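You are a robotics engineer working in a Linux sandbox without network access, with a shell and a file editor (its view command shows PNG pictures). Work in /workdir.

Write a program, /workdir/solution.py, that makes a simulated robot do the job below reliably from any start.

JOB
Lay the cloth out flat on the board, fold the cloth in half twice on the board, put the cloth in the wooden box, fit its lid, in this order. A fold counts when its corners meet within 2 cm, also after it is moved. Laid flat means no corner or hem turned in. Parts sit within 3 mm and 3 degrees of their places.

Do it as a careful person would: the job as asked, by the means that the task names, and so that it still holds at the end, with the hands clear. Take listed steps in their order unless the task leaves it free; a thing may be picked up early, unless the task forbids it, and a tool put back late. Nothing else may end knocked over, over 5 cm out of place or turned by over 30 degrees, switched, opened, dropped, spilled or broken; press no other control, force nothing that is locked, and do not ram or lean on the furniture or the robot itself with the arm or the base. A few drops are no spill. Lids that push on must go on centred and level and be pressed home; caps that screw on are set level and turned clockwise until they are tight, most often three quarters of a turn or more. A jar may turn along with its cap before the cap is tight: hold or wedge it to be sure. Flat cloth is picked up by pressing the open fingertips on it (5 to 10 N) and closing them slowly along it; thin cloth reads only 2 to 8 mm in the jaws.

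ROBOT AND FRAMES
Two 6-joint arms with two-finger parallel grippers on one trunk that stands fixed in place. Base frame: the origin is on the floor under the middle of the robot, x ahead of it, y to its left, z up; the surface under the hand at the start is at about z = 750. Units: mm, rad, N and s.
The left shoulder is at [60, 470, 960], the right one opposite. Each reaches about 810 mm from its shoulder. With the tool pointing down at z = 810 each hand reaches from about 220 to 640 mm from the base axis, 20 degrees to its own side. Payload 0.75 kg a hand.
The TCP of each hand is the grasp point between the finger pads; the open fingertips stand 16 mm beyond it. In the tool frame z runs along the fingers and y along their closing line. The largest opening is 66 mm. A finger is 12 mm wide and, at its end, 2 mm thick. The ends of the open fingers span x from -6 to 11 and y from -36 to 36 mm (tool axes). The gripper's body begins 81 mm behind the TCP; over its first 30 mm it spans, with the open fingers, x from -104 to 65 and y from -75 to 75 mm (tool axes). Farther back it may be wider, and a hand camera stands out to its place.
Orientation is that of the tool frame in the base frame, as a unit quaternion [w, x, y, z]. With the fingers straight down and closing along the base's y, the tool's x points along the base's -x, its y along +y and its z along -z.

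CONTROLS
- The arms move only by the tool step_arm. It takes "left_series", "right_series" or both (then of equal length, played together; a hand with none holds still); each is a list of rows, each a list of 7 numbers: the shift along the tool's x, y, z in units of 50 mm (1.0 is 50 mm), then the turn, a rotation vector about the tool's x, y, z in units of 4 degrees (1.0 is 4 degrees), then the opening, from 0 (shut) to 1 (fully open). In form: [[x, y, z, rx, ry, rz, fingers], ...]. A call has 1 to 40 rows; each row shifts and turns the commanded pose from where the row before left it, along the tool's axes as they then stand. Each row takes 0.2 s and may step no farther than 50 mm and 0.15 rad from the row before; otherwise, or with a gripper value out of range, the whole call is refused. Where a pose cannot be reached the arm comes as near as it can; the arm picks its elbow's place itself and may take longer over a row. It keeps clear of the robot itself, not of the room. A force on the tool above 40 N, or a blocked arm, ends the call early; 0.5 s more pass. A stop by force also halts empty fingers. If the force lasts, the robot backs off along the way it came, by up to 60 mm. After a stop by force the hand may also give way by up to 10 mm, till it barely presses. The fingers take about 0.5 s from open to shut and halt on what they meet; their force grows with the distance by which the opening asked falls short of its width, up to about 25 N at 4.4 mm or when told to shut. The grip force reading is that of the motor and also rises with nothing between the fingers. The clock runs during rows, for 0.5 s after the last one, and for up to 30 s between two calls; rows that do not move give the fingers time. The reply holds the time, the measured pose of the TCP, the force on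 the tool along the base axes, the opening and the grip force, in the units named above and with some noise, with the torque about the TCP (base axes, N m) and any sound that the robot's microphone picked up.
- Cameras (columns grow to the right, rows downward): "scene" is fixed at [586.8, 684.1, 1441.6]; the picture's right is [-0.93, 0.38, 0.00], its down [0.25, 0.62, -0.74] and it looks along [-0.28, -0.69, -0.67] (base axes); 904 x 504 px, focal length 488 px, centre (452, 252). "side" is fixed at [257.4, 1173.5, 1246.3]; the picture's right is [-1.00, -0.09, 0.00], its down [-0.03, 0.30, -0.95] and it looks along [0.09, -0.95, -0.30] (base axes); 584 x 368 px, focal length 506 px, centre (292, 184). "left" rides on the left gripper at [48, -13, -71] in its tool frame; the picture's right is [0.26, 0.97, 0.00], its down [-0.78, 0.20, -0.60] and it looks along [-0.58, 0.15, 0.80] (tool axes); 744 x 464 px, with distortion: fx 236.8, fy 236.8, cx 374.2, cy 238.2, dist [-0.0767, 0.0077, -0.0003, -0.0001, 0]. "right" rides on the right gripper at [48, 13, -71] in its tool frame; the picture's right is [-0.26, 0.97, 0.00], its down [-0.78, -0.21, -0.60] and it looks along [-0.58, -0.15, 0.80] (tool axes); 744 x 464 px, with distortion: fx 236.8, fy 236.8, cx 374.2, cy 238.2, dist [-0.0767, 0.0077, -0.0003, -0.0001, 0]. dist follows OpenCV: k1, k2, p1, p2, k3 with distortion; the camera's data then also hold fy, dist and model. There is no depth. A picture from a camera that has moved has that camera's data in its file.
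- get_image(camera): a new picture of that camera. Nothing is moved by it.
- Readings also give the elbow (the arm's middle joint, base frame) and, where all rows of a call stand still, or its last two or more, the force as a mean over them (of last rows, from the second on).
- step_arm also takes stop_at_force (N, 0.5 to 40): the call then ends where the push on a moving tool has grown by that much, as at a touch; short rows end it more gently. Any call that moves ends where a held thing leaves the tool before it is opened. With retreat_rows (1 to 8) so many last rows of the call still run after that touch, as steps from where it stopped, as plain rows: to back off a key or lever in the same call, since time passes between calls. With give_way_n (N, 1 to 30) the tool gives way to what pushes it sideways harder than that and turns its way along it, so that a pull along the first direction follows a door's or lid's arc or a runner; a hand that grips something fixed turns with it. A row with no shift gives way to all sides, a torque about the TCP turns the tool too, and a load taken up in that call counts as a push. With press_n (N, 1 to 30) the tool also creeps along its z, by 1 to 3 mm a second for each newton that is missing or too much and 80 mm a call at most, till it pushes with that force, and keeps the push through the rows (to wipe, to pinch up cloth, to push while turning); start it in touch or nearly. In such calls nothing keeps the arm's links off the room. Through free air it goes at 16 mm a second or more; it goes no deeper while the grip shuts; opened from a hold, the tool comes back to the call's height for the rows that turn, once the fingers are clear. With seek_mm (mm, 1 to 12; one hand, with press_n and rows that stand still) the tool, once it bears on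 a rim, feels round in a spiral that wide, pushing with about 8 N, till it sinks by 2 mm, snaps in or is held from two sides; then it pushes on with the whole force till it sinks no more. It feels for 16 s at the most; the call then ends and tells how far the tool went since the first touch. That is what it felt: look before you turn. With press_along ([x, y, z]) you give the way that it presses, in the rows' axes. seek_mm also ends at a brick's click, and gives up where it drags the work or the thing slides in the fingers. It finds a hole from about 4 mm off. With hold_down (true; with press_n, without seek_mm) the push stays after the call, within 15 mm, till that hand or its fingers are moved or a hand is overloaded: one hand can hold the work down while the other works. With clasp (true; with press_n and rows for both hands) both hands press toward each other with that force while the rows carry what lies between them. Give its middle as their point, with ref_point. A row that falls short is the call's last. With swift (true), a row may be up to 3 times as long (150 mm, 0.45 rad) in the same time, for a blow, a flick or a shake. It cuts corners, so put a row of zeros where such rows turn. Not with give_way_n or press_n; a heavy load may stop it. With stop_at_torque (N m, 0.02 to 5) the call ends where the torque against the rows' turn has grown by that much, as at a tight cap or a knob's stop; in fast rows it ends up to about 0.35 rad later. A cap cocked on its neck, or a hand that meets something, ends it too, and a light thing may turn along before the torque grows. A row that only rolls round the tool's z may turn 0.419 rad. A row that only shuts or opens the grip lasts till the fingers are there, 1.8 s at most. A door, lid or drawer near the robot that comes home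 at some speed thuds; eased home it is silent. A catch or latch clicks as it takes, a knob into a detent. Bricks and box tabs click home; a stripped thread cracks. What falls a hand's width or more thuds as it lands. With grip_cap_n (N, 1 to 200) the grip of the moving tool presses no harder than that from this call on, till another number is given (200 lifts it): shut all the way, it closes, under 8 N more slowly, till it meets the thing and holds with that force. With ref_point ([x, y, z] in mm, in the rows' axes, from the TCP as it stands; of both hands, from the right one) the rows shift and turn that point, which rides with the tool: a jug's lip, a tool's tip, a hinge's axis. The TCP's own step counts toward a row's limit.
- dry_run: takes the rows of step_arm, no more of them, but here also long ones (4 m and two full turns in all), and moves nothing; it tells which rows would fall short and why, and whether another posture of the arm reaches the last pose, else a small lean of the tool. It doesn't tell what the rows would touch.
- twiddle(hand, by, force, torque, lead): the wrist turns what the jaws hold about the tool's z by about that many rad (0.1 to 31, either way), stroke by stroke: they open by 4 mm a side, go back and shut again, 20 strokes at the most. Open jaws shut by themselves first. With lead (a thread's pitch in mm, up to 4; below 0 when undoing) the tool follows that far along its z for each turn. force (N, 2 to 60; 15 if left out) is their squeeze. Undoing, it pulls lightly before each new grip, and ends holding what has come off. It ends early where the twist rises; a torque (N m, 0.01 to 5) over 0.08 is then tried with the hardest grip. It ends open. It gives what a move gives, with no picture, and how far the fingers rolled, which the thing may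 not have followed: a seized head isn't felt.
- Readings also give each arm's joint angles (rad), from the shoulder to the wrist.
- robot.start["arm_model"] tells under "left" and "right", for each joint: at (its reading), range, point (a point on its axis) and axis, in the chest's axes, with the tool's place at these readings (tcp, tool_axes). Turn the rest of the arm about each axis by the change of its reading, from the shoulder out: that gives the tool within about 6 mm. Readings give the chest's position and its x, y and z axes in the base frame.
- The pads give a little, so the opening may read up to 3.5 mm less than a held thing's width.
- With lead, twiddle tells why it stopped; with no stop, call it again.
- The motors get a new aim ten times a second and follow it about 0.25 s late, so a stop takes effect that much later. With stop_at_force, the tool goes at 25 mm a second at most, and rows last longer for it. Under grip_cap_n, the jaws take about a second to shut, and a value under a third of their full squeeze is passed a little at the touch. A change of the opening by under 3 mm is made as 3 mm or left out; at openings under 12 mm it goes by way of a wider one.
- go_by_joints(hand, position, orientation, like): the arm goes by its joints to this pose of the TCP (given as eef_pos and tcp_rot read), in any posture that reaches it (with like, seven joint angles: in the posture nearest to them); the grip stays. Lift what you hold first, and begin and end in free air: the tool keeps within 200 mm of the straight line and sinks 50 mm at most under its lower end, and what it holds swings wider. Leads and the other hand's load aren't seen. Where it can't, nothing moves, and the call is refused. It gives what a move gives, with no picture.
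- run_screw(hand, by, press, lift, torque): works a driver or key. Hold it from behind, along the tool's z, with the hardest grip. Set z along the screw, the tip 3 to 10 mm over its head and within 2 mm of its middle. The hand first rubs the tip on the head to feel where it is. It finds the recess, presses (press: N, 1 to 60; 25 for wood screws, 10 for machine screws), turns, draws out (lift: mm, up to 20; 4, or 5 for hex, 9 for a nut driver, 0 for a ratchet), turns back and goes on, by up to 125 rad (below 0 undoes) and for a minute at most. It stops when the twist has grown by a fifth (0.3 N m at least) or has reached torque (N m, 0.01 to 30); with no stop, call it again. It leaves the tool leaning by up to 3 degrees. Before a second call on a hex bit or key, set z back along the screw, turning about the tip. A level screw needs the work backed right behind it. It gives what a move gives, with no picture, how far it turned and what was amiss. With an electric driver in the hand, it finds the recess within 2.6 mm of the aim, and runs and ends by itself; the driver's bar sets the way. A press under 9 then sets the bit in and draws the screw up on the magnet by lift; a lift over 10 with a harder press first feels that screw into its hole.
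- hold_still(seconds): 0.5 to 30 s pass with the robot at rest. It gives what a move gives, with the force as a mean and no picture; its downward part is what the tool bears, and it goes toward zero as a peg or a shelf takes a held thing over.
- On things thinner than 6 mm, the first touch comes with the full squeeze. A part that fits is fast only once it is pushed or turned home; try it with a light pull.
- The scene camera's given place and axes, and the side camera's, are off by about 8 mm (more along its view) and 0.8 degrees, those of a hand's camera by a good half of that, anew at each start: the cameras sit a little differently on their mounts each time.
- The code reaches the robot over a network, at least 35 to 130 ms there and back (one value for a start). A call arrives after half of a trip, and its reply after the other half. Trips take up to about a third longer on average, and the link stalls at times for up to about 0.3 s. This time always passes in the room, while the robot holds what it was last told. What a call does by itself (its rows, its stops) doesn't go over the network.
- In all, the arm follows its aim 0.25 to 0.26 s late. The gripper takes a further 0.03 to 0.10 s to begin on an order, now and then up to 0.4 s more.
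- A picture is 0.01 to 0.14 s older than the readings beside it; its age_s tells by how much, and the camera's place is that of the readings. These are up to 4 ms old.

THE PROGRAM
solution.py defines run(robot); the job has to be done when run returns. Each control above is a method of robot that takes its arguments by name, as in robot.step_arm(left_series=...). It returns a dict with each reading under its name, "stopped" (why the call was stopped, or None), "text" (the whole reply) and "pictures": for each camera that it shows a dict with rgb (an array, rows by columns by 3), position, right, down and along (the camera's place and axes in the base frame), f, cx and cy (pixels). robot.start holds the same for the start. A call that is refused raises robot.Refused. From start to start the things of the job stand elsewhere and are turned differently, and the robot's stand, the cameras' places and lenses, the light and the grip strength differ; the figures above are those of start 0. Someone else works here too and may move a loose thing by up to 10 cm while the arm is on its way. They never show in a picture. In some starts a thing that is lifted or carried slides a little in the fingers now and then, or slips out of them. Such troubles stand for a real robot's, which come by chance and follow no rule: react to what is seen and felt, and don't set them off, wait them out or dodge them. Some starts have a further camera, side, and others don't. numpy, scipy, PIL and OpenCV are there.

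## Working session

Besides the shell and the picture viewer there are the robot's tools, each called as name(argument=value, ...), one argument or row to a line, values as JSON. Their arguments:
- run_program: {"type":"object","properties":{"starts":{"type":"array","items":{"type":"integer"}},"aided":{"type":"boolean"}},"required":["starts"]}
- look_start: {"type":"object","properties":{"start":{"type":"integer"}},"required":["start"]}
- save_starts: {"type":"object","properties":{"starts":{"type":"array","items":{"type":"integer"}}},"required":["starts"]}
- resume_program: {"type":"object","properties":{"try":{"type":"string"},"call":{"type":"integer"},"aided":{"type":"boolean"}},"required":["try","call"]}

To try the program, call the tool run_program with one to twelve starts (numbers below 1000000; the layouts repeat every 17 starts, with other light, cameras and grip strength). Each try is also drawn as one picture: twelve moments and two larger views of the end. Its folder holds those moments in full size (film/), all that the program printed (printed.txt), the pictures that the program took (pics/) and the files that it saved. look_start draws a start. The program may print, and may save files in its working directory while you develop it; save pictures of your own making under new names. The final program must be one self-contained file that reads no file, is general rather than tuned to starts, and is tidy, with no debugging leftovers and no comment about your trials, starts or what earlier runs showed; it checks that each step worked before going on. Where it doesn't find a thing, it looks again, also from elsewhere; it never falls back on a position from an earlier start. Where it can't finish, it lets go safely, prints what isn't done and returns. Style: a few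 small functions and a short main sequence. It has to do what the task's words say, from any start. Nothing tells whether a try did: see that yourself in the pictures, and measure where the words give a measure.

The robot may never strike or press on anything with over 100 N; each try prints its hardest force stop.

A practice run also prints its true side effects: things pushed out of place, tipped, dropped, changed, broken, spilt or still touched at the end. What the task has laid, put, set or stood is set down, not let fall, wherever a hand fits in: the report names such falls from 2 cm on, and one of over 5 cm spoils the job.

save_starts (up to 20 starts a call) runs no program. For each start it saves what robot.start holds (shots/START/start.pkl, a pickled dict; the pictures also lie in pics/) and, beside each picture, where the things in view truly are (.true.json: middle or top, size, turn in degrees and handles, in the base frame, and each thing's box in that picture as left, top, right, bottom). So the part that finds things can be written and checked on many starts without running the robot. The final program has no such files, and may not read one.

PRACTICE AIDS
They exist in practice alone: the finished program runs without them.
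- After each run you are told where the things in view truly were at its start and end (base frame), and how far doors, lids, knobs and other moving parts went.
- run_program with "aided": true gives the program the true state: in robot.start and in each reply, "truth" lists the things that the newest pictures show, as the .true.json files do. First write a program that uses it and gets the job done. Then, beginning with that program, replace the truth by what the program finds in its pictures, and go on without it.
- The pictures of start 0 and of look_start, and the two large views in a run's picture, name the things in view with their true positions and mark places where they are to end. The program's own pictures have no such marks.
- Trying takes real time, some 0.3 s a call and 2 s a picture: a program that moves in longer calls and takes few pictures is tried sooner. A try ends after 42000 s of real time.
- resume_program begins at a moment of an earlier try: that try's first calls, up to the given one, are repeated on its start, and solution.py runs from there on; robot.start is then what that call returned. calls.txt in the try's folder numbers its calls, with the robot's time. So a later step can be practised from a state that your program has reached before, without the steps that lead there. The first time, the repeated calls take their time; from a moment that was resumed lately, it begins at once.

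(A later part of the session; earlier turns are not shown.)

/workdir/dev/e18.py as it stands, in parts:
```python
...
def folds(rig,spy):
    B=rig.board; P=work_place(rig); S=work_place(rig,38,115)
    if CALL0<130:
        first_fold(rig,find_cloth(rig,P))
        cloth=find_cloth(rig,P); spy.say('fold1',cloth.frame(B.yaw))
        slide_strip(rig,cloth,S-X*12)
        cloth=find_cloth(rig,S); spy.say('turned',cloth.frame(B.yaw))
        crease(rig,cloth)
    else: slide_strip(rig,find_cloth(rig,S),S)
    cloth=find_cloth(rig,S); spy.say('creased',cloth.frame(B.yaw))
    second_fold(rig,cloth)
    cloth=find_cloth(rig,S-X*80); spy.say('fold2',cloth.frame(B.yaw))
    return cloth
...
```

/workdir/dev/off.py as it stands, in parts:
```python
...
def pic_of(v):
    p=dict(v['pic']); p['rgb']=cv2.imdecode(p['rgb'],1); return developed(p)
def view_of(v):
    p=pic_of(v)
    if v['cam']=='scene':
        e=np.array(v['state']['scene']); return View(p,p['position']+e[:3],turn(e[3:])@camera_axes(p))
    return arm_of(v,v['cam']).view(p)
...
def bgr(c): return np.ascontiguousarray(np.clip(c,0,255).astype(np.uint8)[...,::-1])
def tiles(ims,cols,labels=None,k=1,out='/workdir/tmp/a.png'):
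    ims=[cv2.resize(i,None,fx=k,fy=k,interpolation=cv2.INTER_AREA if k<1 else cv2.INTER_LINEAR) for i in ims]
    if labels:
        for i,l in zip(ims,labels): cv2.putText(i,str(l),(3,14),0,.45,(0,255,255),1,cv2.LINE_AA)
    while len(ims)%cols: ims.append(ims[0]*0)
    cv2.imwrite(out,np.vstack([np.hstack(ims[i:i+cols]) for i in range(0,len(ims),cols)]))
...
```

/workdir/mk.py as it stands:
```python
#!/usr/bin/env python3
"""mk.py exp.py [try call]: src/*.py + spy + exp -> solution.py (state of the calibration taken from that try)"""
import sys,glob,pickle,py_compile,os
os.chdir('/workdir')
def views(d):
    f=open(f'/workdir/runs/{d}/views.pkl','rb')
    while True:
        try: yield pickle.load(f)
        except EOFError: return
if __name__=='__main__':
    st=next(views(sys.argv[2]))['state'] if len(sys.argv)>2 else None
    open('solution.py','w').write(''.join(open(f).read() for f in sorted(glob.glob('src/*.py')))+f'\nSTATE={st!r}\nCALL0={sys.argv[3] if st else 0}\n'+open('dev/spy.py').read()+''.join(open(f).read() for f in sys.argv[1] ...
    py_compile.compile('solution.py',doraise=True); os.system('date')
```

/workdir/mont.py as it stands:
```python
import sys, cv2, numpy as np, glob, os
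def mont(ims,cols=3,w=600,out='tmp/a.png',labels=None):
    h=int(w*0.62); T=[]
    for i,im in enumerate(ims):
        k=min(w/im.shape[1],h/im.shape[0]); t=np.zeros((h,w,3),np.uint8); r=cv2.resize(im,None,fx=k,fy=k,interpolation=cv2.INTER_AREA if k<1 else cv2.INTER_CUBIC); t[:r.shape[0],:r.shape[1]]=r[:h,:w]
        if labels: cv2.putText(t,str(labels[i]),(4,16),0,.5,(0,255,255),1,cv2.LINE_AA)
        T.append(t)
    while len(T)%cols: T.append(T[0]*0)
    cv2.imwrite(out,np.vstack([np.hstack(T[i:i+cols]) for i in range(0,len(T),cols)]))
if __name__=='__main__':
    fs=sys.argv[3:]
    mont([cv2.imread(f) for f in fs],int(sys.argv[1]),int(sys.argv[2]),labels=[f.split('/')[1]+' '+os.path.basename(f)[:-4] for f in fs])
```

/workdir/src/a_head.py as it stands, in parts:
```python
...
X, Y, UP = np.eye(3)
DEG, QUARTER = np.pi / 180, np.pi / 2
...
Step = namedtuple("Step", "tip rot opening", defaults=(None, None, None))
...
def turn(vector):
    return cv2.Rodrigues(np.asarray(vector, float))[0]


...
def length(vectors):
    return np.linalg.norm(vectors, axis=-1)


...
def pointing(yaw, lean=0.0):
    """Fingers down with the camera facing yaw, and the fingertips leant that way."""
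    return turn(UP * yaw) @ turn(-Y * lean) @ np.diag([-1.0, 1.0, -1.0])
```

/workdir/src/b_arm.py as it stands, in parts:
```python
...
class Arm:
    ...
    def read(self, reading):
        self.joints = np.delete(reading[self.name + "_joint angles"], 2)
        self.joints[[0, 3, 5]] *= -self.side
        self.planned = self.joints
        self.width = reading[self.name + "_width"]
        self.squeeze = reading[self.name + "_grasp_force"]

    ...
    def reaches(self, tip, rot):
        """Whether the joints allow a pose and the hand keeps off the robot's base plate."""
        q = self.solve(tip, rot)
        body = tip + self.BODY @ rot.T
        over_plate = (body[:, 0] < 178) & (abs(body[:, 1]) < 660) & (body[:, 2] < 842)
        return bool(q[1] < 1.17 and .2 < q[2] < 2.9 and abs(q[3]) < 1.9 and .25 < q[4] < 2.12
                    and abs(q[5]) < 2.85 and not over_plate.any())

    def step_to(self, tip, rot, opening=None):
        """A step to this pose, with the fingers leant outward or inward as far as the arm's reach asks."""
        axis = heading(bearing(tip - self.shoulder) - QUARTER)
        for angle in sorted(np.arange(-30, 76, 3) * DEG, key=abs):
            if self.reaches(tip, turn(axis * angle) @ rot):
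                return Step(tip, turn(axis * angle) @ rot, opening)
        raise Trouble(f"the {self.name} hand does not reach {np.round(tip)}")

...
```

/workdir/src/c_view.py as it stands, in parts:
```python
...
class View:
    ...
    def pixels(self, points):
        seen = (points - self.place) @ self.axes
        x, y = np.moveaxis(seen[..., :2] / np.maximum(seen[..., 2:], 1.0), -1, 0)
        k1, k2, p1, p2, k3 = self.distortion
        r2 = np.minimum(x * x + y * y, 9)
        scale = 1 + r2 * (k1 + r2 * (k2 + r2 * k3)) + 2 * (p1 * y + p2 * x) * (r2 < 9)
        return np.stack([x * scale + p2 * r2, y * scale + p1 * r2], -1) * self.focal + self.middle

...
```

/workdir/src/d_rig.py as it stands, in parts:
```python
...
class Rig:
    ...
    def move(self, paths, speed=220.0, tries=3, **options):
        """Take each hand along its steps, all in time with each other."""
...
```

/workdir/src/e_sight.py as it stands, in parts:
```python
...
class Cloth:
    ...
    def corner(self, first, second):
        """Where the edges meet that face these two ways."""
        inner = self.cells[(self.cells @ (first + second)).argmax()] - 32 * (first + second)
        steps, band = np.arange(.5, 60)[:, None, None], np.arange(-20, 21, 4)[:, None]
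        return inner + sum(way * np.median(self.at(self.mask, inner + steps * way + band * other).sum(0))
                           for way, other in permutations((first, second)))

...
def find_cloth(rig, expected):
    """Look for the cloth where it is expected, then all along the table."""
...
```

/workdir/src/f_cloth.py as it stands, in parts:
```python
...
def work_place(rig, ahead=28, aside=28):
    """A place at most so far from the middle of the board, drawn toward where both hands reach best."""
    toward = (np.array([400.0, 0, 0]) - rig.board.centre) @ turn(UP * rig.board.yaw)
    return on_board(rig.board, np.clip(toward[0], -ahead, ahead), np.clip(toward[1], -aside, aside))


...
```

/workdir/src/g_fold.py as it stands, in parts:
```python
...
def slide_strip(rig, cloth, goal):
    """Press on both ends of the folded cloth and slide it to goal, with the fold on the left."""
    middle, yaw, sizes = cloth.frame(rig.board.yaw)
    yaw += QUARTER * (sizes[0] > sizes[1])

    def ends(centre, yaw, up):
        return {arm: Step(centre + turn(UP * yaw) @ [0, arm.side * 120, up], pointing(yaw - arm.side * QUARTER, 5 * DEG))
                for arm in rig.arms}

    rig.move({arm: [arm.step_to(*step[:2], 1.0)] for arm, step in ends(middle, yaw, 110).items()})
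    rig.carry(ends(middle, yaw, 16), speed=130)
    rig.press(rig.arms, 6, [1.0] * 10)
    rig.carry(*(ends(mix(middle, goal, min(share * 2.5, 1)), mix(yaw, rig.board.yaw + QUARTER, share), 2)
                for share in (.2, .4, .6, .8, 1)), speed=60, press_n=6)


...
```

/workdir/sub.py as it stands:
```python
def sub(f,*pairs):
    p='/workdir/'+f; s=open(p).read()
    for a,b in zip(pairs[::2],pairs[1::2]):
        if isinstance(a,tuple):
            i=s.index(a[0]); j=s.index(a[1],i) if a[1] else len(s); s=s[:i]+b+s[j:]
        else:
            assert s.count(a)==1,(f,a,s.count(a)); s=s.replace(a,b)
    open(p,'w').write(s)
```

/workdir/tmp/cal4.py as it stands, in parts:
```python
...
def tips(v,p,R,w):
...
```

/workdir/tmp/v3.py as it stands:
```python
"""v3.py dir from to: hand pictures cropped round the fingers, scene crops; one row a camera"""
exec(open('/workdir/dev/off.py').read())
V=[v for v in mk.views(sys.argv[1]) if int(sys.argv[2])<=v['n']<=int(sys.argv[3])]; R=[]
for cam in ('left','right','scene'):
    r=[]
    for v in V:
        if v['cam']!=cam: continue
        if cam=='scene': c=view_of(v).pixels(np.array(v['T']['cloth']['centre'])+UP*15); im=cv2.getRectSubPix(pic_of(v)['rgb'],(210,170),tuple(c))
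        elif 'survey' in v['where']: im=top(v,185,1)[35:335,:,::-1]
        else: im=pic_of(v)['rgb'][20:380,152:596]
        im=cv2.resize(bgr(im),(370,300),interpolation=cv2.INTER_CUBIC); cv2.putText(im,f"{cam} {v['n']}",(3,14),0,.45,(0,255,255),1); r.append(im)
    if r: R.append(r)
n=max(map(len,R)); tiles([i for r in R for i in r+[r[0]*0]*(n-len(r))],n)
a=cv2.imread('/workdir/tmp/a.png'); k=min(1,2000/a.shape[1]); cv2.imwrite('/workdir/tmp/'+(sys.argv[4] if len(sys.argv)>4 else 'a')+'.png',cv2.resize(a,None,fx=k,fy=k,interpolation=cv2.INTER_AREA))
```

```bash
cd /workdir && ./lg 040_start2 180 188 c | cut -c1-200; ./lg 039_start2 157 163 c | cut -c1-200;  ./lg 039_start2 168 171 c | cut -c1-200
```

```text
180 folds/slide_strip t=331.9 
 l [308.5 2.5 847.1] e=[-2.4 2.3 -1.9] F=[-1.8, 4.6, 1.1] w=66.1 g=0.0
 r [550.2 -9.4 850.2] e=[-0.4 1.6 1.2] F=[-0.2, -1.0, 0.2] w=66.1 g=0.1
 NEAR 41
181 folds/slide_strip/carry t=333.7 
 l [310.1 0.4 754.9] e=[-0.8 0.2 -0.1] F=[1.3, -1.8, 2.0] w=66.1 g=0.0
 r [550.2 -9. 761.9] e=[-0.4 1.9 6.9] F=[12.5, 11.6, -3.0] w=66.1 g=0.1
 NEAR 39
182 folds/slide_strip/press t=336.3 
 l [313. 1.8 736.5] e=[2.2 1.5 -18.5] F=[-1.7, 1.1, 11.6] w=66.1 g=0.1
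 r [560.3 0.7 751.2] e=[9.7 11.7 -3.8] F=[-13.3, -10.5, 5.3] w=65.7 g=0.0
 NEAR 42
 cloth [[591, -80, 743], [591, -82, 740], [272, -77, 743], [274, -72, 744]] open=0.5 top=756.0
183 go_by_joints folds/slide_strip/carry/anchor t=337.1 
 l [313.2 1.4 736.5] e=[0.2 -0.4 0. ] F=[0.7, -2.6, 0.8] w=66.1 g=0.0
 NEAR 41
 cloth [[591, -80, 743], [591, -81, 740], [273, -77, 743], [275, -73, 745]] open=0.5 top=756.0
184 go_by_joints folds/slide_strip/carry/anchor t=337.9 
 r [560. 0.6 752.7] e=[-0.3 -0.1 1.5] F=[-7.4, -6.5, -1.4] w=66.1 g=0.1
 NEAR 41
 cloth [[591, -81, 743], [591, -81, 740], [273, -78, 743], [275, -73, 744]] open=0.51 top=756.0
185 folds/slide_strip/carry t=340.1 
 l [293.7 -1.3 736.4] e=[13.7 -4. -2.6] F=[-0.5, 6.8, 16.6] w=66.1 g=0.0
 r [543.4 0.5 749.5] e=[23.4 3.2 10.5] F=[-1.9, -5.0, 15.9] w=65.7 g=0.1
 cloth [[573, -83, 742], [574, -82, 740], [256, -80, 744], [258, -75, 745]] open=0.5 top=756.0
186 go_by_joints folds/find_cloth/survey/anchor t=341.0 
 l [293.7 -1.3 737.4] e=[0. -0. 1.] F=[1.0, -2.1, 1.8] w=66.1 g=0.0
187 go_by_joints folds/find_cloth/survey/anchor t=341.8 
 r [543.2 0.4 749.9] e=[-0.2 -0.1 0.4] F=[-5.4, -4.2, -0.3] w=65.7 g=0.1
188 folds/find_cloth/survey t=346.4 
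 l [399.8 192. 1105.6] e=[-0.2 2. -1.4] F=[1.3, -1.6, -3.6] w=66.1 g=0.2
 r [401.6 -191.3 1106.7] e=[1.6 -1.3 -0.3] F=[9.0, 5.9, 4.5] w=66.1 g=0.1
 cloth [[573, -82, 743], [574, -82, 740], [256, -80, 744], [258, -75, 745]] open=0.5 top=756.0
157 folds/turn_strip t=282.2 
 l [383. 114.8 849.6] e=[-0.6 -1. 0.6] F=[1.1, -1.2, 2.8] w=66.1 g=0.0
 r [390.4 -126. 851.1] e=[0.9 -1.8 2.1] F=[1.0, 1.2, 2.9] w=66.1 g=0.0
158 folds/turn_strip/carry t=284.0 
 l [382.9 116. 753.9] e=[-0.7 0.3 -1.1] F=[0.0, -0.5, 2.3] w=66.1 g=0.2
 r [390.5 -124. 757.3] e=[1.1 0.2 2.3] F=[1.1, 1.1, 2.5] w=66.1 g=0.1
159 folds/turn_strip/press t=286.6 
 l [383.9 114.6 737.3] e=[0.3 -1.2 -17.7] F=[-1.1, 2.8, 10.9] w=66.1 g=0.1
 r [391.4 -122.8 739.2] e=[1.9 1.4 -15.8] F=[-0.7, -1.7, 12.8] w=66.1 g=0.1
 cloth [[328, -165, 745], [321, -167, 740], [306, 146, 744], [320, 146, 742]] open=0.5 top=759.0
160 go_by_joints folds/turn_strip/carry/anchor t=287.4 
 l [383.9 114.6 737.3] e=[0. 0. 0.] F=[3.2, -4.0, 0.5] w=66.1 g=0.1
161 go_by_joints folds/turn_strip/carry/anchor t=288.3 
 r [391.1 -123. 740.1] e=[-0.3 -0.3 0.9] F=[-2.5, -2.3, 0.8] w=66.1 g=0.2
 cloth [[328, -165, 745], [321, -167, 740], [306, 146, 744], [321, 146, 742]] open=0.5 top=758.0
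162 folds/turn_strip/carry t=293.6 
 l [304.7 1.7 737.1] e=[9.7 -1. -1.9] F=[-2.2, 9.6, 7.9] w=66.1 g=0.0
 r [543.5 2.5 751.2] e=[8.5 5.2 12.2] F=[9.6, 8.6, 4.9] w=65.7 g=0.0
 NEAR 37
 cloth [[589, -81, 743], [588, -82, 740], [270, -76, 743], [272, -71, 744]] open=0.5 top=757.0
163 go_by_joints folds/find_cloth/survey/anchor t=294.4 
 l [304.9 2.3 737.1] e=[0.2 0.5 0. ] F=[0.1, 0.2, -0.8] w=66.1 g=0.0
 NEAR 37
 cloth [[589, -81, 744], [588, -82, 740], [270, -76, 743], [272, -71, 744]] open=0.5 top=757.0
168 folds/crease/park t=303.9 
 r [359.9 -529.5 1031.1] e=[-0.1 0.5 1.1] F=[6.5, -1.4, 3.0] w=66.1 g=0.0
169 folds/crease t=312.6 
 l [413.8 61.8 738.3] e=[-133.5 3.8 -45.7] F=[-1.8, 0.7, 1.2] w=66.1 g=0.2
 cloth [[588, -80, 743], [588, -82, 740], [271, -76, 744], [273, -71, 745]] open=0.5 top=757.0
170 folds/crease t=320.1 
 l [548.9 59.5 790. ] e=[1.6 1.5 6. ] F=[-1.6, 2.1, -3.0] w=66.1 g=0.1
 cloth [[588, -83, 744], [587, -85, 740], [271, -76, 744], [273, -71, 745]] open=0.51 top=756.0
171 folds/find_cloth/survey t=324.7 
 l [415. 190.3 1106.2] e=[0. 0.3 -0.8] F=[8.5, -5.5, 4.7] w=66.1 g=0.1
 r [414.1 -190.6 1108.1] e=[-0.9 -0.6 1.1] F=[-7.1, -3.8, -5.0] w=66.1 g=0.0
```

```bash
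cd /workdir && python3 - <<'E'
from sub import sub
sub('src/g_fold.py',('    def ends(centre','    rig.move({arm: [arm.step_to(*step'),'''    goal = goal + (goal - middle) * min(12 / length(goal - middle), .5)

    def ends(centre, yaw, up):
        return {arm: Step(centre + turn(UP * yaw) @ [0, arm.side * 112, up], pointing(yaw + facing, lean * DEG))
                for arm, facing, lean in zip(rig.arms, (-QUARTER, 0), (5, 20))}

''')
E
./mk.py dev/e18.py 039_start2 173
```

```text
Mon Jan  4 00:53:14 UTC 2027
```

resume_program(
  try="039_start2",
  call=173,
  aided=true,
)

```text
start 2: the program crashed; ended at 349 s after 20 calls; force stops 0; side effects: none; picture: runs/041_start2/film.png
truly, at the start (base frame, mm): cloth middle [427.0, 351.0, 755.0], its own corners [[405.0, 417.0, 734.0], [342.0, 364.0, 741.0], [535.0, 308.0, 734.0], [442.0, 409.0, 734.0]], 22% lying open; board top [421.0, -32.0, 739.0], turned -91.0 degrees; cloth box top [324.0, -381.0, 739.0], turned -91.0 degrees; wooden lid middle [600.0, -383.0, 755.0], turned -117.0 degrees; wooden box middle [324.0, -381.0, 755.0], turned -91.0 degrees
truly, at the end (base frame, mm): cloth middle [409.0, 3.0, 742.0], its own corners [[570.0, -60.0, 742.0], [571.0, -60.0, 740.0], [257.0, -78.0, 744.0], [258.0, -74.0, 745.0]], 50% lying open; board top [421.0, -32.0, 739.0], turned -91.0 degrees; cloth box top [324.0, -381.0, 739.0], turned -91.0 degrees; wooden lid middle [600.0, -383.0, 755.0], turned -117.0 degrees; wooden box middle [324.0, -381.0, 755.0], turned -91.0 degrees
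#193 t=348.9 real=38 creased (array([408.2,   6.6, 739. ]), 0.03569910849078055, array([320.9, 157.7])) [[570, -60, 742], [571, -60, 740], [257, -78, 744], [258, -74, 745]] open=0.5 top=756.0
Traceback (most recent call last):
  File "solution.py", line 900, in run
    stow(rig,spy,folds(rig,spy) if CALL0<180 else find_cloth(rig,work_place(rig)-X*70))
                 ~~~~~^^^^^^^^^
  File "solution.py", line 885, in folds
    second_fold(rig,cloth)
    ~~~~~~~~~~~^^^^^^^^^^^
  File "solution.py", line 793, in second_fold
    holds, way, _ = take_edge(rig, cloth, 1, 16, (20, 14), 30, .72, 12)
                    ~~~~~~~~~^^^^^^^^^^^^^^^^^^^^^^^^^^^^^^^^^^^^^^^^^^
  File "solution.py", line 726, in take_edge
    raise Trouble("the edge of the cloth is out of reach")
<run_path>.Trouble: the edge of the cloth is out of reach
```

```bash
cd /workdir && ./lg 041_start2 180 189 c | cut -c1-260
```

```text
180 folds/slide_strip t=331.7 
 l [317.5 -1.9 851.3] e=[-1.4 -1.8 2.3] F=[-4.4, 7.8, 1.0] w=66.1 g=0.0
 r [541.4 -11.5 849.8] e=[-1.2 -1. 0.8] F=[-12.2, -10.2, 0.2] w=66.1 g=0.1
181 go_by_joints folds/slide_strip/anchor t=332.5 
 l [317.5 -1.9 851.3] e=[0. 0. 0.] F=[0.8, -3.3, -0.3] w=66.1 g=0.0
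182 go_by_joints folds/slide_strip/anchor t=333.3 
 r [541.7 -11.1 852.4] e=[0.3 0.4 2.6] F=[-7.7, -5.4, -1.1] w=66.1 g=0.1
183 folds/slide_strip t=334.1 
 l [317.4 1.2 845.3] e=[-1.5 1.3 -3.7] F=[2.7, -4.5, 1.3] w=66.1 g=0.2
 r [541.9 -10.7 850.1] e=[-0.7 -0.1 1.1] F=[-12.0, -8.1, -0.6] w=66.1 g=0.0
184 folds/slide_strip/carry t=335.9 
 l [318. -0.7 753.1] e=[-0.9 -0.6 -1.9] F=[1.3, -2.1, 1.6] w=66.1 g=0.0
 r [541.1 -10.5 757.6] e=[-1.5 0. 2.6] F=[3.1, 1.8, 2.2] w=66.1 g=0.0
185 folds/slide_strip/press t=338.5 
 l [317.7 -0.7 736.5] e=[-1.2 -0.6 -18.5] F=[0.4, -2.1, 12.0] w=66.1 g=0.1
 r [542. -8.8 745.5] e=[-0.6 1.7 -9.5] F=[-9.8, -8.3, 8.5] w=66.1 g=0.0
 cloth [[590, -80, 743], [589, -82, 740], [274, -77, 744], [276, -72, 745]] open=0.5 top=757.0
186 go_by_joints folds/slide_strip/carry/anchor t=339.3 
 l [317.7 -0.7 737. ] e=[0. -0. 0.5] F=[-0.2, 1.1, 1.8] w=66.1 g=0.0
 cloth [[590, -80, 743], [589, -82, 740], [274, -77, 744], [275, -72, 745]] open=0.5 top=757.0
187 go_by_joints folds/slide_strip/carry/anchor t=340.2 
 r [541.8 -8.6 746.6] e=[-0.2 0.2 1.1] F=[-6.0, -5.3, -1.5] w=66.1 g=0.0
 cloth [[590, -80, 743], [590, -81, 740], [274, -77, 744], [276, -72, 745]] open=0.5 top=757.0
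188 folds/slide_strip/carry t=342.6 
 l [293.5 0.8 736.9] e=[17.3 -3.8 -1.3] F=[1.0, 4.7, 14.4] w=66.1 g=0.1
 r [518.4 8.7 743.1] e=[18.2 9.2 4.9] F=[-4.8, -7.6, 15.5] w=65.7 g=0.1
 cloth [[569, -61, 742], [569, -60, 740], [257, -78, 744], [258, -74, 745]] open=0.5 top=756.0
189 go_by_joints folds/find_cloth/survey/anchor t=343.4 
 l [293.5 0.8 736.9] e=[0. -0. 0.] F=[0.7, 0.0, 0.7] w=66.1 g=0.0
```

```bash
cd /workdir && python3 - <<'E'
from sub import sub
sub('src/g_fold.py','min(12 / length(goal - middle), .5)','min(18 / length(goal - middle), 1)')
sub('src/b_arm.py','q[1] < 1.17','q[1] < 1.19')
sub('src/f_cloth.py','[400.0, 0, 0]','[410.0, 0, 0]')
sub('dev/e18.py','S=work_place(rig,38,115)','S=work_place(rig,38,115)-X*18','S-X*12','S','    else: slide_strip(rig,find_cloth(rig,S),S)\n','','CALL0<180','CALL0<195')
E
./mk.py dev/e18.py 041_start2 193
```

```text
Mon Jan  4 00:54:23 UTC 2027
```

resume_program(
  try="041_start2",
  call=193,
  aided=true,
)

```text
start 2: the program ran to its end; ended at 426 s after 65 calls; force stops 0; side effects: none; picture: runs/042_start2/film.png
truly, at the start (base frame, mm): cloth middle [427.0, 351.0, 755.0], its own corners [[405.0, 417.0, 734.0], [342.0, 364.0, 741.0], [535.0, 308.0, 734.0], [442.0, 409.0, 734.0]], 22% lying open; board top [421.0, -32.0, 739.0], turned -91.0 degrees; cloth box top [324.0, -381.0, 739.0], turned -91.0 degrees; wooden lid middle [600.0, -383.0, 755.0], turned -117.0 degrees; wooden box middle [324.0, -381.0, 755.0], turned -91.0 degrees
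truly, at the end (base frame, mm): cloth middle [313.0, -382.0, 753.0], its own corners [[229.0, -443.0, 760.0], [251.0, -444.0, 776.0], [253.0, -446.0, 744.0], [253.0, -447.0, 745.0]], 22% lying open; board top [421.0, -32.0, 739.0], turned -91.0 degrees; cloth box top [324.0, -381.0, 739.0], turned -91.0 degrees; wooden lid middle [600.0, -383.0, 755.0], turned -117.0 degrees; wooden box middle [324.0, -381.0, 755.0], turned -91.0 degrees
```

```bash
cd /workdir && sed -e 's/ real=[0-9]*//; s/array//g; s/  */ /g; s/, /,/g' runs/042_start2/printed.txt | cut -c1-220; python3 tmp/v3.py 042_start2 200 229; python3 tmp/v3.py 042_start2 230 260 b
```

```text
#199 t=352.0 creased (([408.2,6.9,739. ]),0.03446910049359763,([320.9,157.1])) [[570,-60,742],[571,-60,740],[257,-78,744],[258,-74,745]] open=0.5 top=756.0
#206 t=363.5 pinched [(3.0,([555.,54.,739.])),(3.4,([561.,-38.,743.]))] [[565,-50,742],[565,-49,739],[285,-81,744],[286,-77,745]] open=0.46 top=761.0
#211 t=369.1 lower [([274.3,44. ,739. ]),([273.1,-67.5,739. ])] [[388,-62,819],[387,-60,816],[285,-81,744],[286,-77,745]] open=0.27 top=842.0
#215 t=371.1 laid [(3.0,([315.,43.,769.])),(3.0,([316.,-66.,769.]))] [[320,-75,766],[320,-73,764],[285,-81,743],[285,-82,744]] open=0.24 top=789.0
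#220 t=374.0 open [(65.7,([321.,46.,811.])),(65.7,([318.,-65.,812.]))] [[262,-77,758],[334,-73,748],[285,-81,742],[285,-83,743]] open=0.26 top=776.0
#228 t=388.1 fold2 (([334.8,-0.5,739. ]),0.06656815822578208,([170.7,160.7])) [[262,-77,757],[282,-69,762],[285,-80,741],[286,-82,742]] open=0.28 top=762.0
#236 t=405.3 pinched [(66.1,([ 359.,530.,1029.])),(3.0,([273.,-61.,739.]))] [[270,-66,753],[279,-61,777],[273,-65,753],[273,-66,752]] open=0.24 top=777.0
#241 t=411.0 hanging [(66.1,([ 359.,530.,1029.])),(3.0,([338.,12.,989.]))] [[334,6,1003],[343,12,1027],[337,8,1004],[337,7,1003]] open=0.12 top=1028.0
#245 t=415.5 over [(66.1,([ 359.,530.,1029.])),(3.0,([ 397.,-311.,991.]))] [[391,-316,1007],[401,-311,1031],[395,-315,1008],[394,-316,1007]] open=0.12 top=1032.0
#249 t=419.6 half [(66.1,([ 359.,530.,1029.])),(3.0,([ 315.,-390.,853.]))] [[310,-395,868],[320,-390,892],[313,-393,868],[313,-395,868]] open=0.12 top=893.0
#253 t=422.7 in [(66.1,([ 359.,530.,1029.])),(3.0,([ 262.,-444.,759.]))] [[258,-448,774],[268,-442,797],[261,-446,774],[261,-447,773]] open=0.19 top=797.0
#258 t=425.8 open [(66.1,([ 359.,530.,1029.])),(25.8,([ 263.,-444.,819.]))] [[229,-443,760],[251,-444,776],[253,-446,744],[253,-447,745]] open=0.22 top=780.0
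 
```

View /workdir/tmp/a.png

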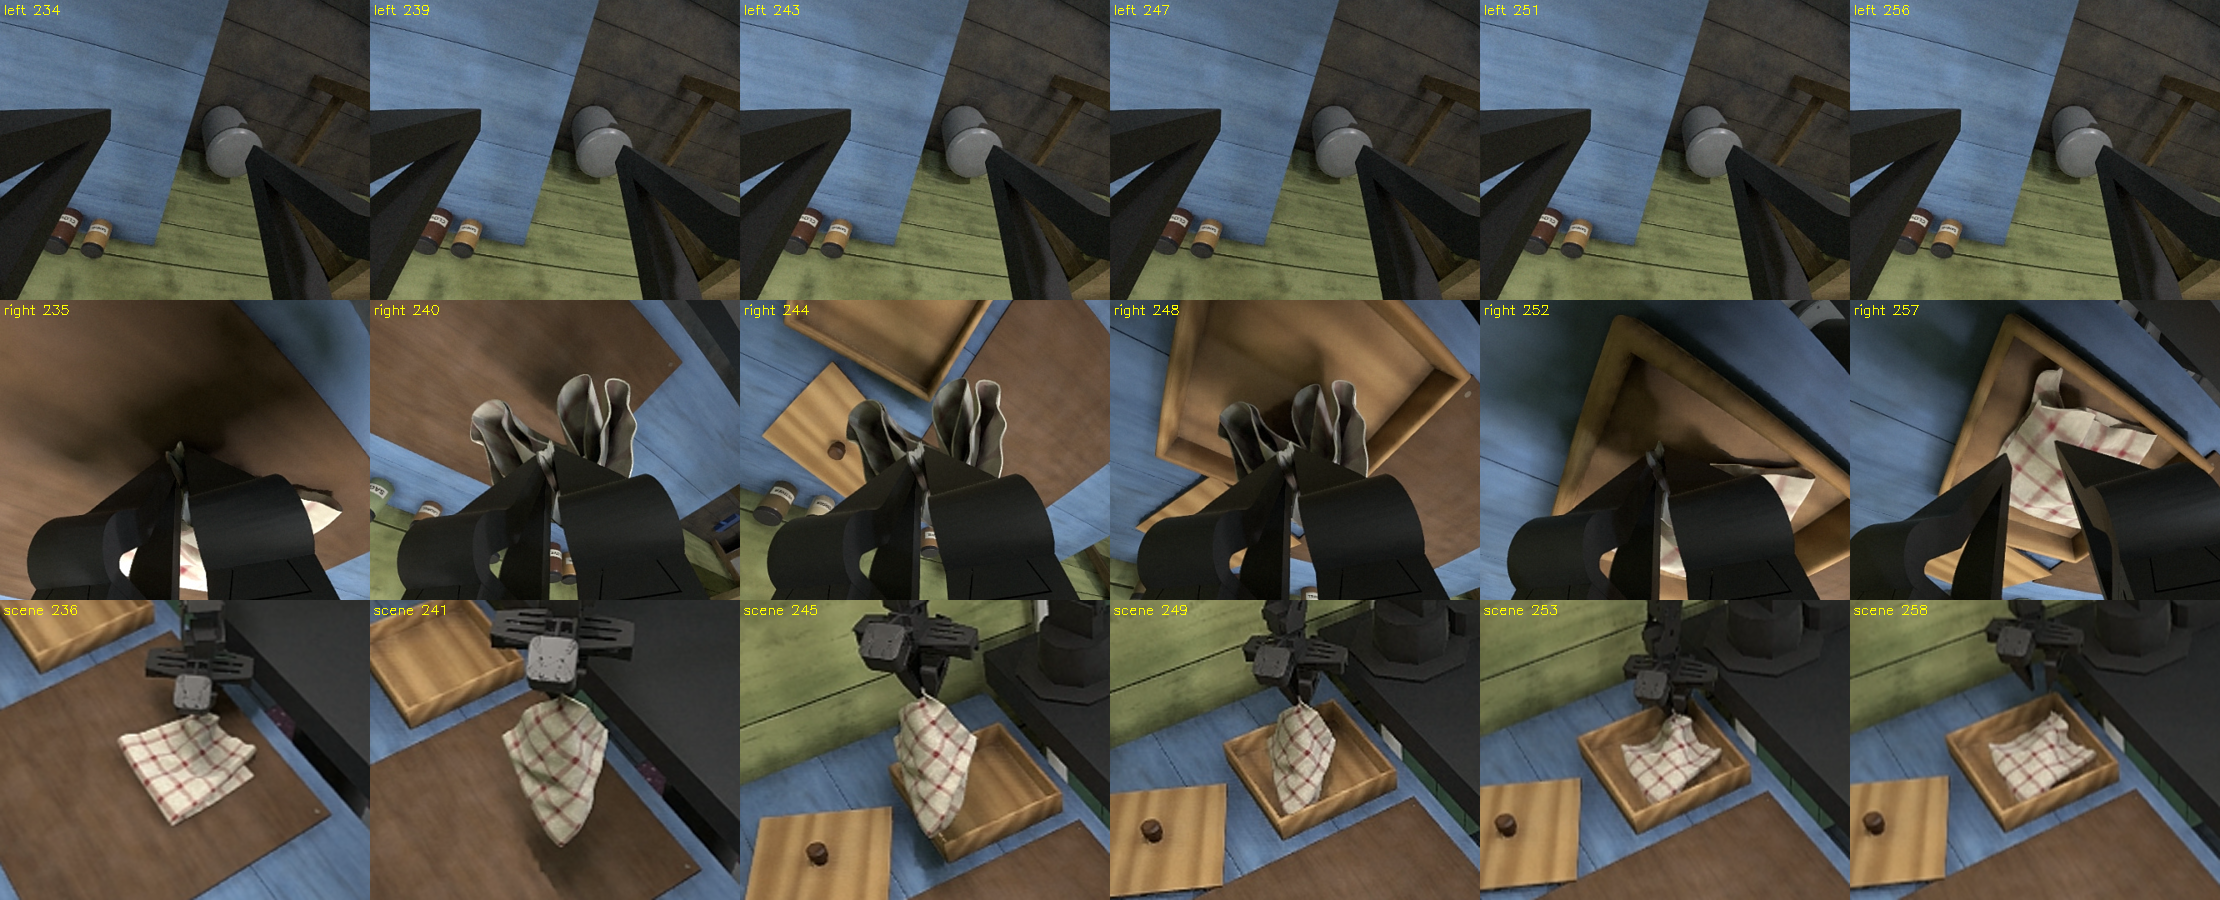

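View /workdir/tmp/b.png

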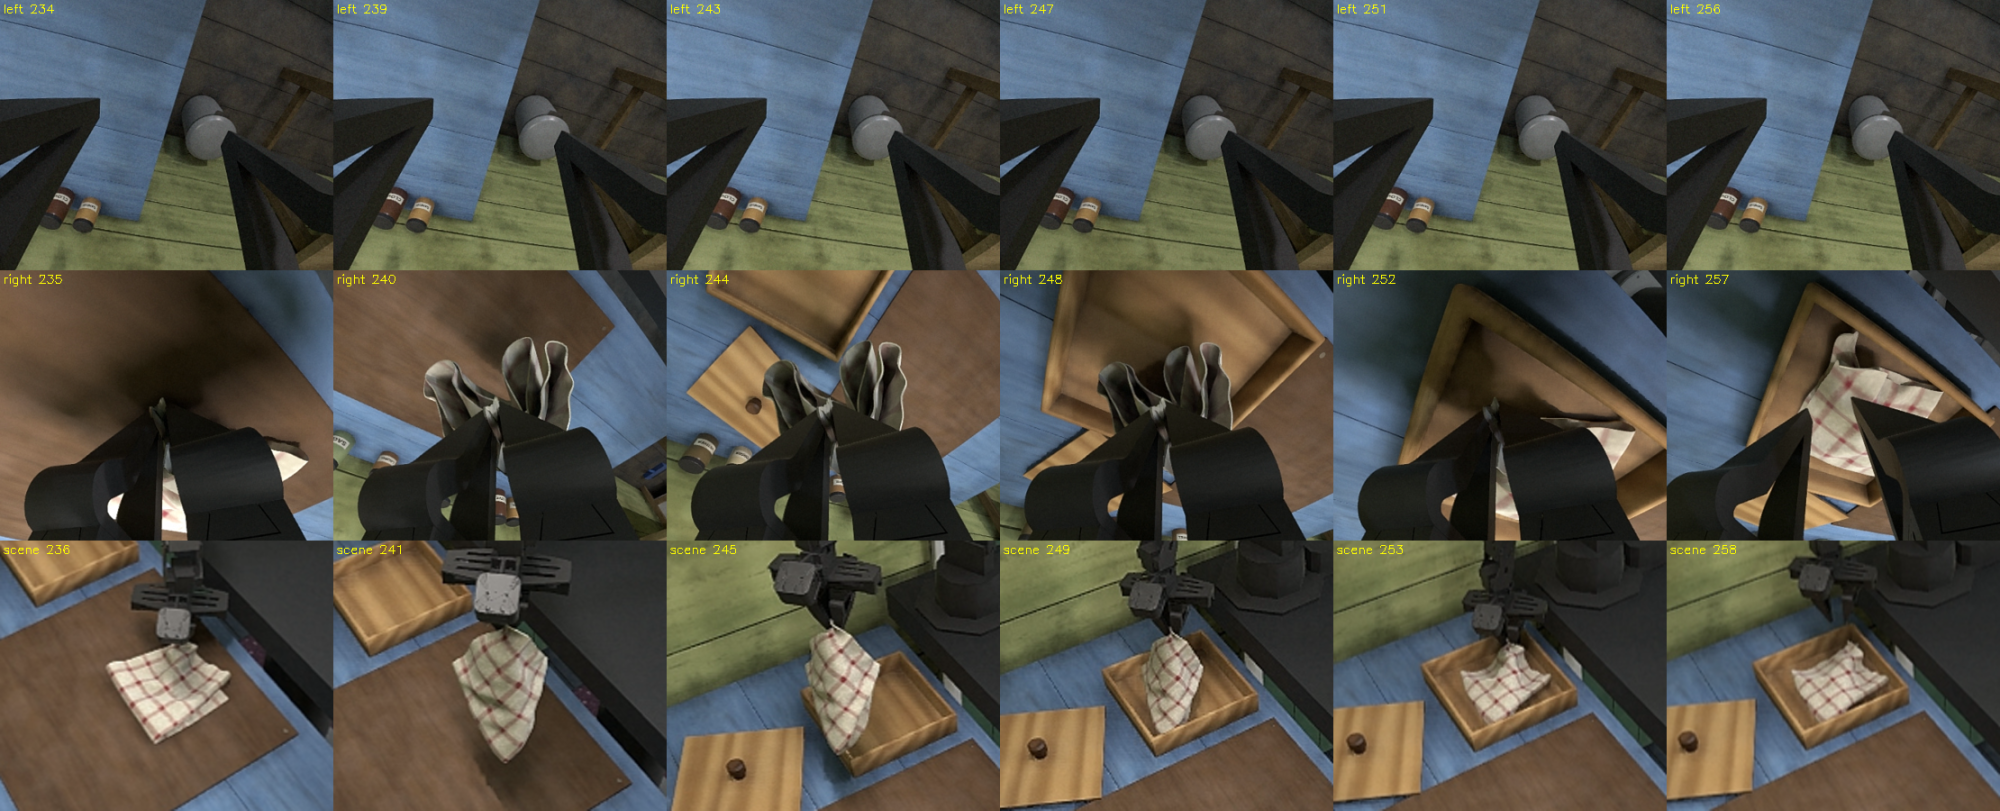

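```bash
cd /workdir; ./lg 042_start2 200 207 c | cut -c1-200; python3 tmp/v3.py 042_start2 200 229
```

```text
200 folds/second_fold/take_edge/pinch t=355.1 
 l [548.3 64.9 851. ] e=[-0.2 -0.6 2. ] F=[-8.2, 4.7, 0.4] w=47.1 g=0.1
 r [551.6 -49.4 849.9] e=[-0.5 -0.2 0.9] F=[-12.1, -8.2, 1.0] w=47.9 g=0.1
 NEAR 40
201 folds/second_fold/take_edge/pinch t=357.1 
 l [550.5 64.4 749.9] e=[1.9 -1.1 3.9] F=[-3.7, 2.6, 3.4] w=47.1 g=0.0
 r [553.5 -50.1 747.5] e=[1.3 -0.9 1.5] F=[-11.3, -6.1, 3.1] w=47.9 g=0.0
 NEAR 41
202 folds/second_fold/take_edge/pinch/press t=359.4 
 l [554. 59.6 739.4] e=[5.4 -5.9 -6.6] F=[-6.6, 4.6, 14.1] w=47.1 g=0.3
 r [559.1 -43.9 743.3] e=[6.9 5.3 -2.7] F=[-10.4, -7.6, 13.3] w=48.3 g=1.2
 NEAR 37
 cloth [[575, -55, 746], [573, -55, 741], [261, -78, 744], [262, -74, 745]] open=0.49 top=759.0
203 folds/second_fold/take_edge/pinch/press t=363.5 
 l [555. 53.8 738.8] e=[1. -5.8 -0.6] F=[-8.5, 4.3, 14.5] w=3.0 g=24.3
 r [561.1 -37.9 742.8] e=[2. 6. -0.4] F=[-10.4, -6.1, 14.0] w=3.4 g=28.2
 NEAR 30
 cloth [[565, -50, 742], [565, -49, 739], [285, -81, 744], [286, -77, 745]] open=0.46 top=761.0
204 pic left folds/second_fold/take_edge/both/look
205 pic right folds/second_fold/take_edge/both/look
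206 pic scene folds/second_fold/take_edge/both/scene
## pinched [(3.0, array([555., 54., 739.])), (3.4, array([561., -38., 743.]))]
207 go_by_joints folds/second_fold/carry/anchor t=364.9 
 l [555.2 53.7 739.5] e=[0.2 -0.1 0.6] F=[-0.5, 0.1, 1.5] w=3.0 g=24.3
 NEAR 30
```

View /workdir/tmp/a.png

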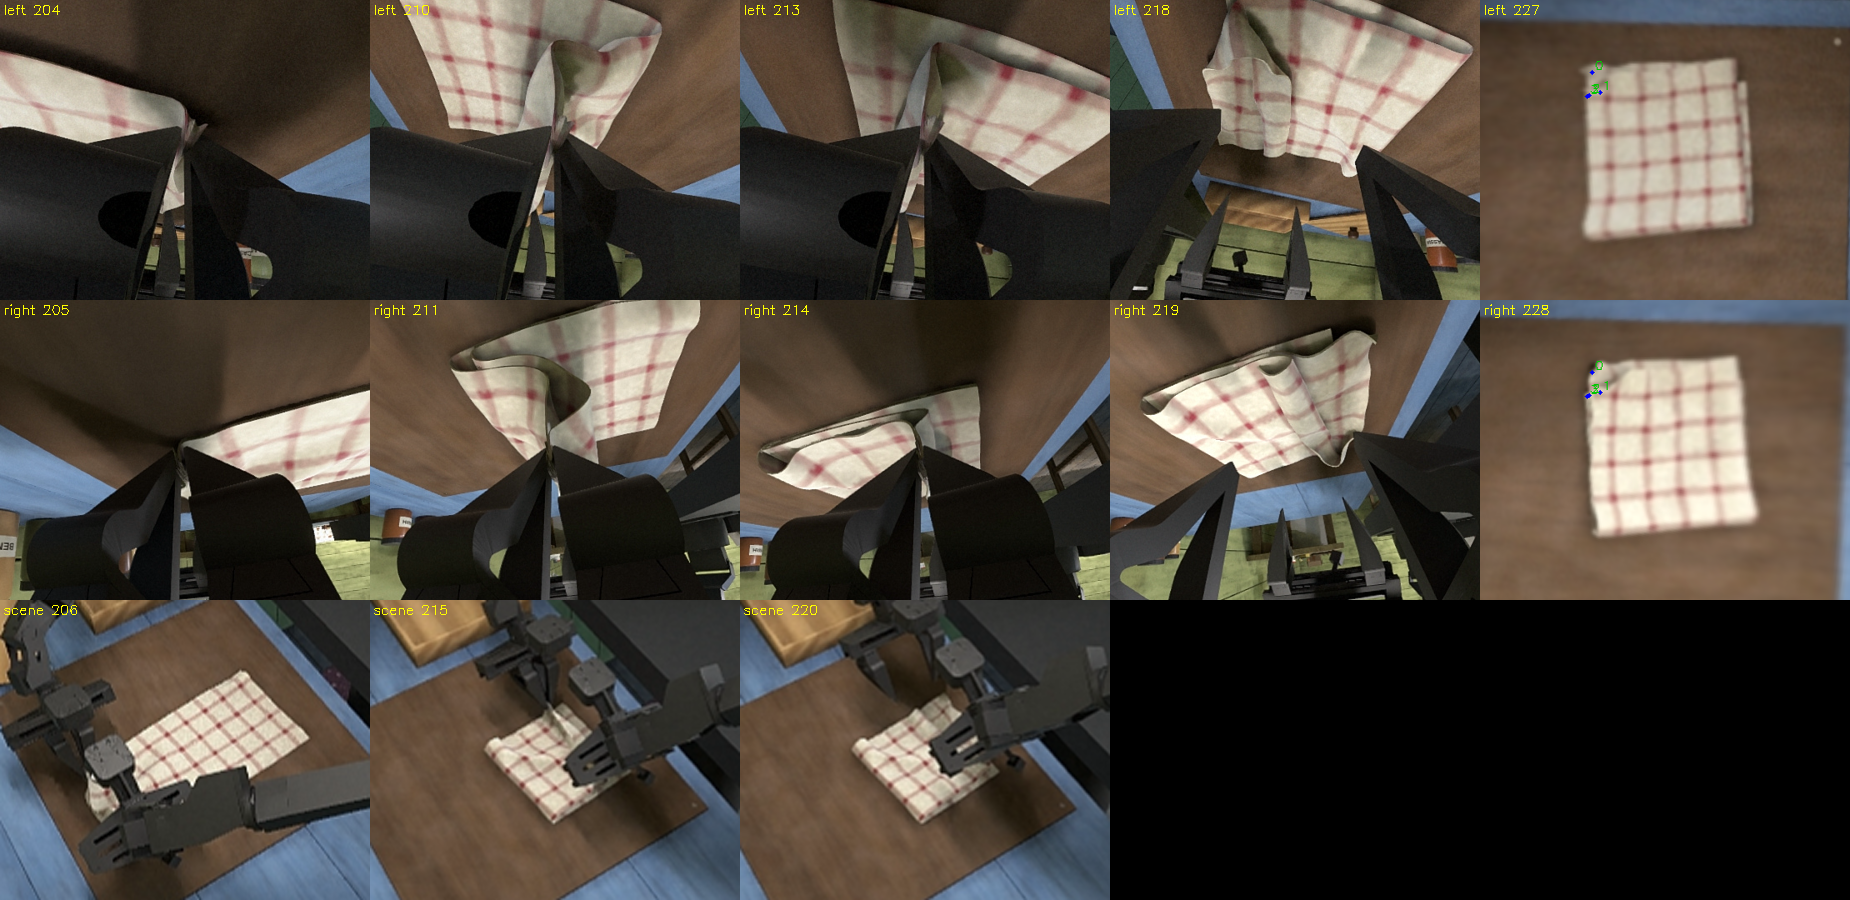

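```bash
cd /workdir
cat > tmp/t1.py <<'E'
exec(open('/workdir/dev/off.py').read())
ims=[]
for d,n,p in (('037_start2',293,(545,-260,740)),('037_start2',293,(600,-383,760)),('038_start2',267,(600,-383,760)),('037_start2',285,(570,-250,740))):
  for v in mk.views(d):
    if v['n']==n:
        V=view_of(v); c=V.pixels(np.array(p,float)); ims.append(cv2.resize(bgr(cv2.getRectSubPix(pic_of(v)['rgb'],(130,130),tuple(c))*1.3),(400,400),interpolation=cv2.INTER_CUBIC))
tiles(ims,4)
E
python3 tmp/t1.py
```

```text
(no output)
```

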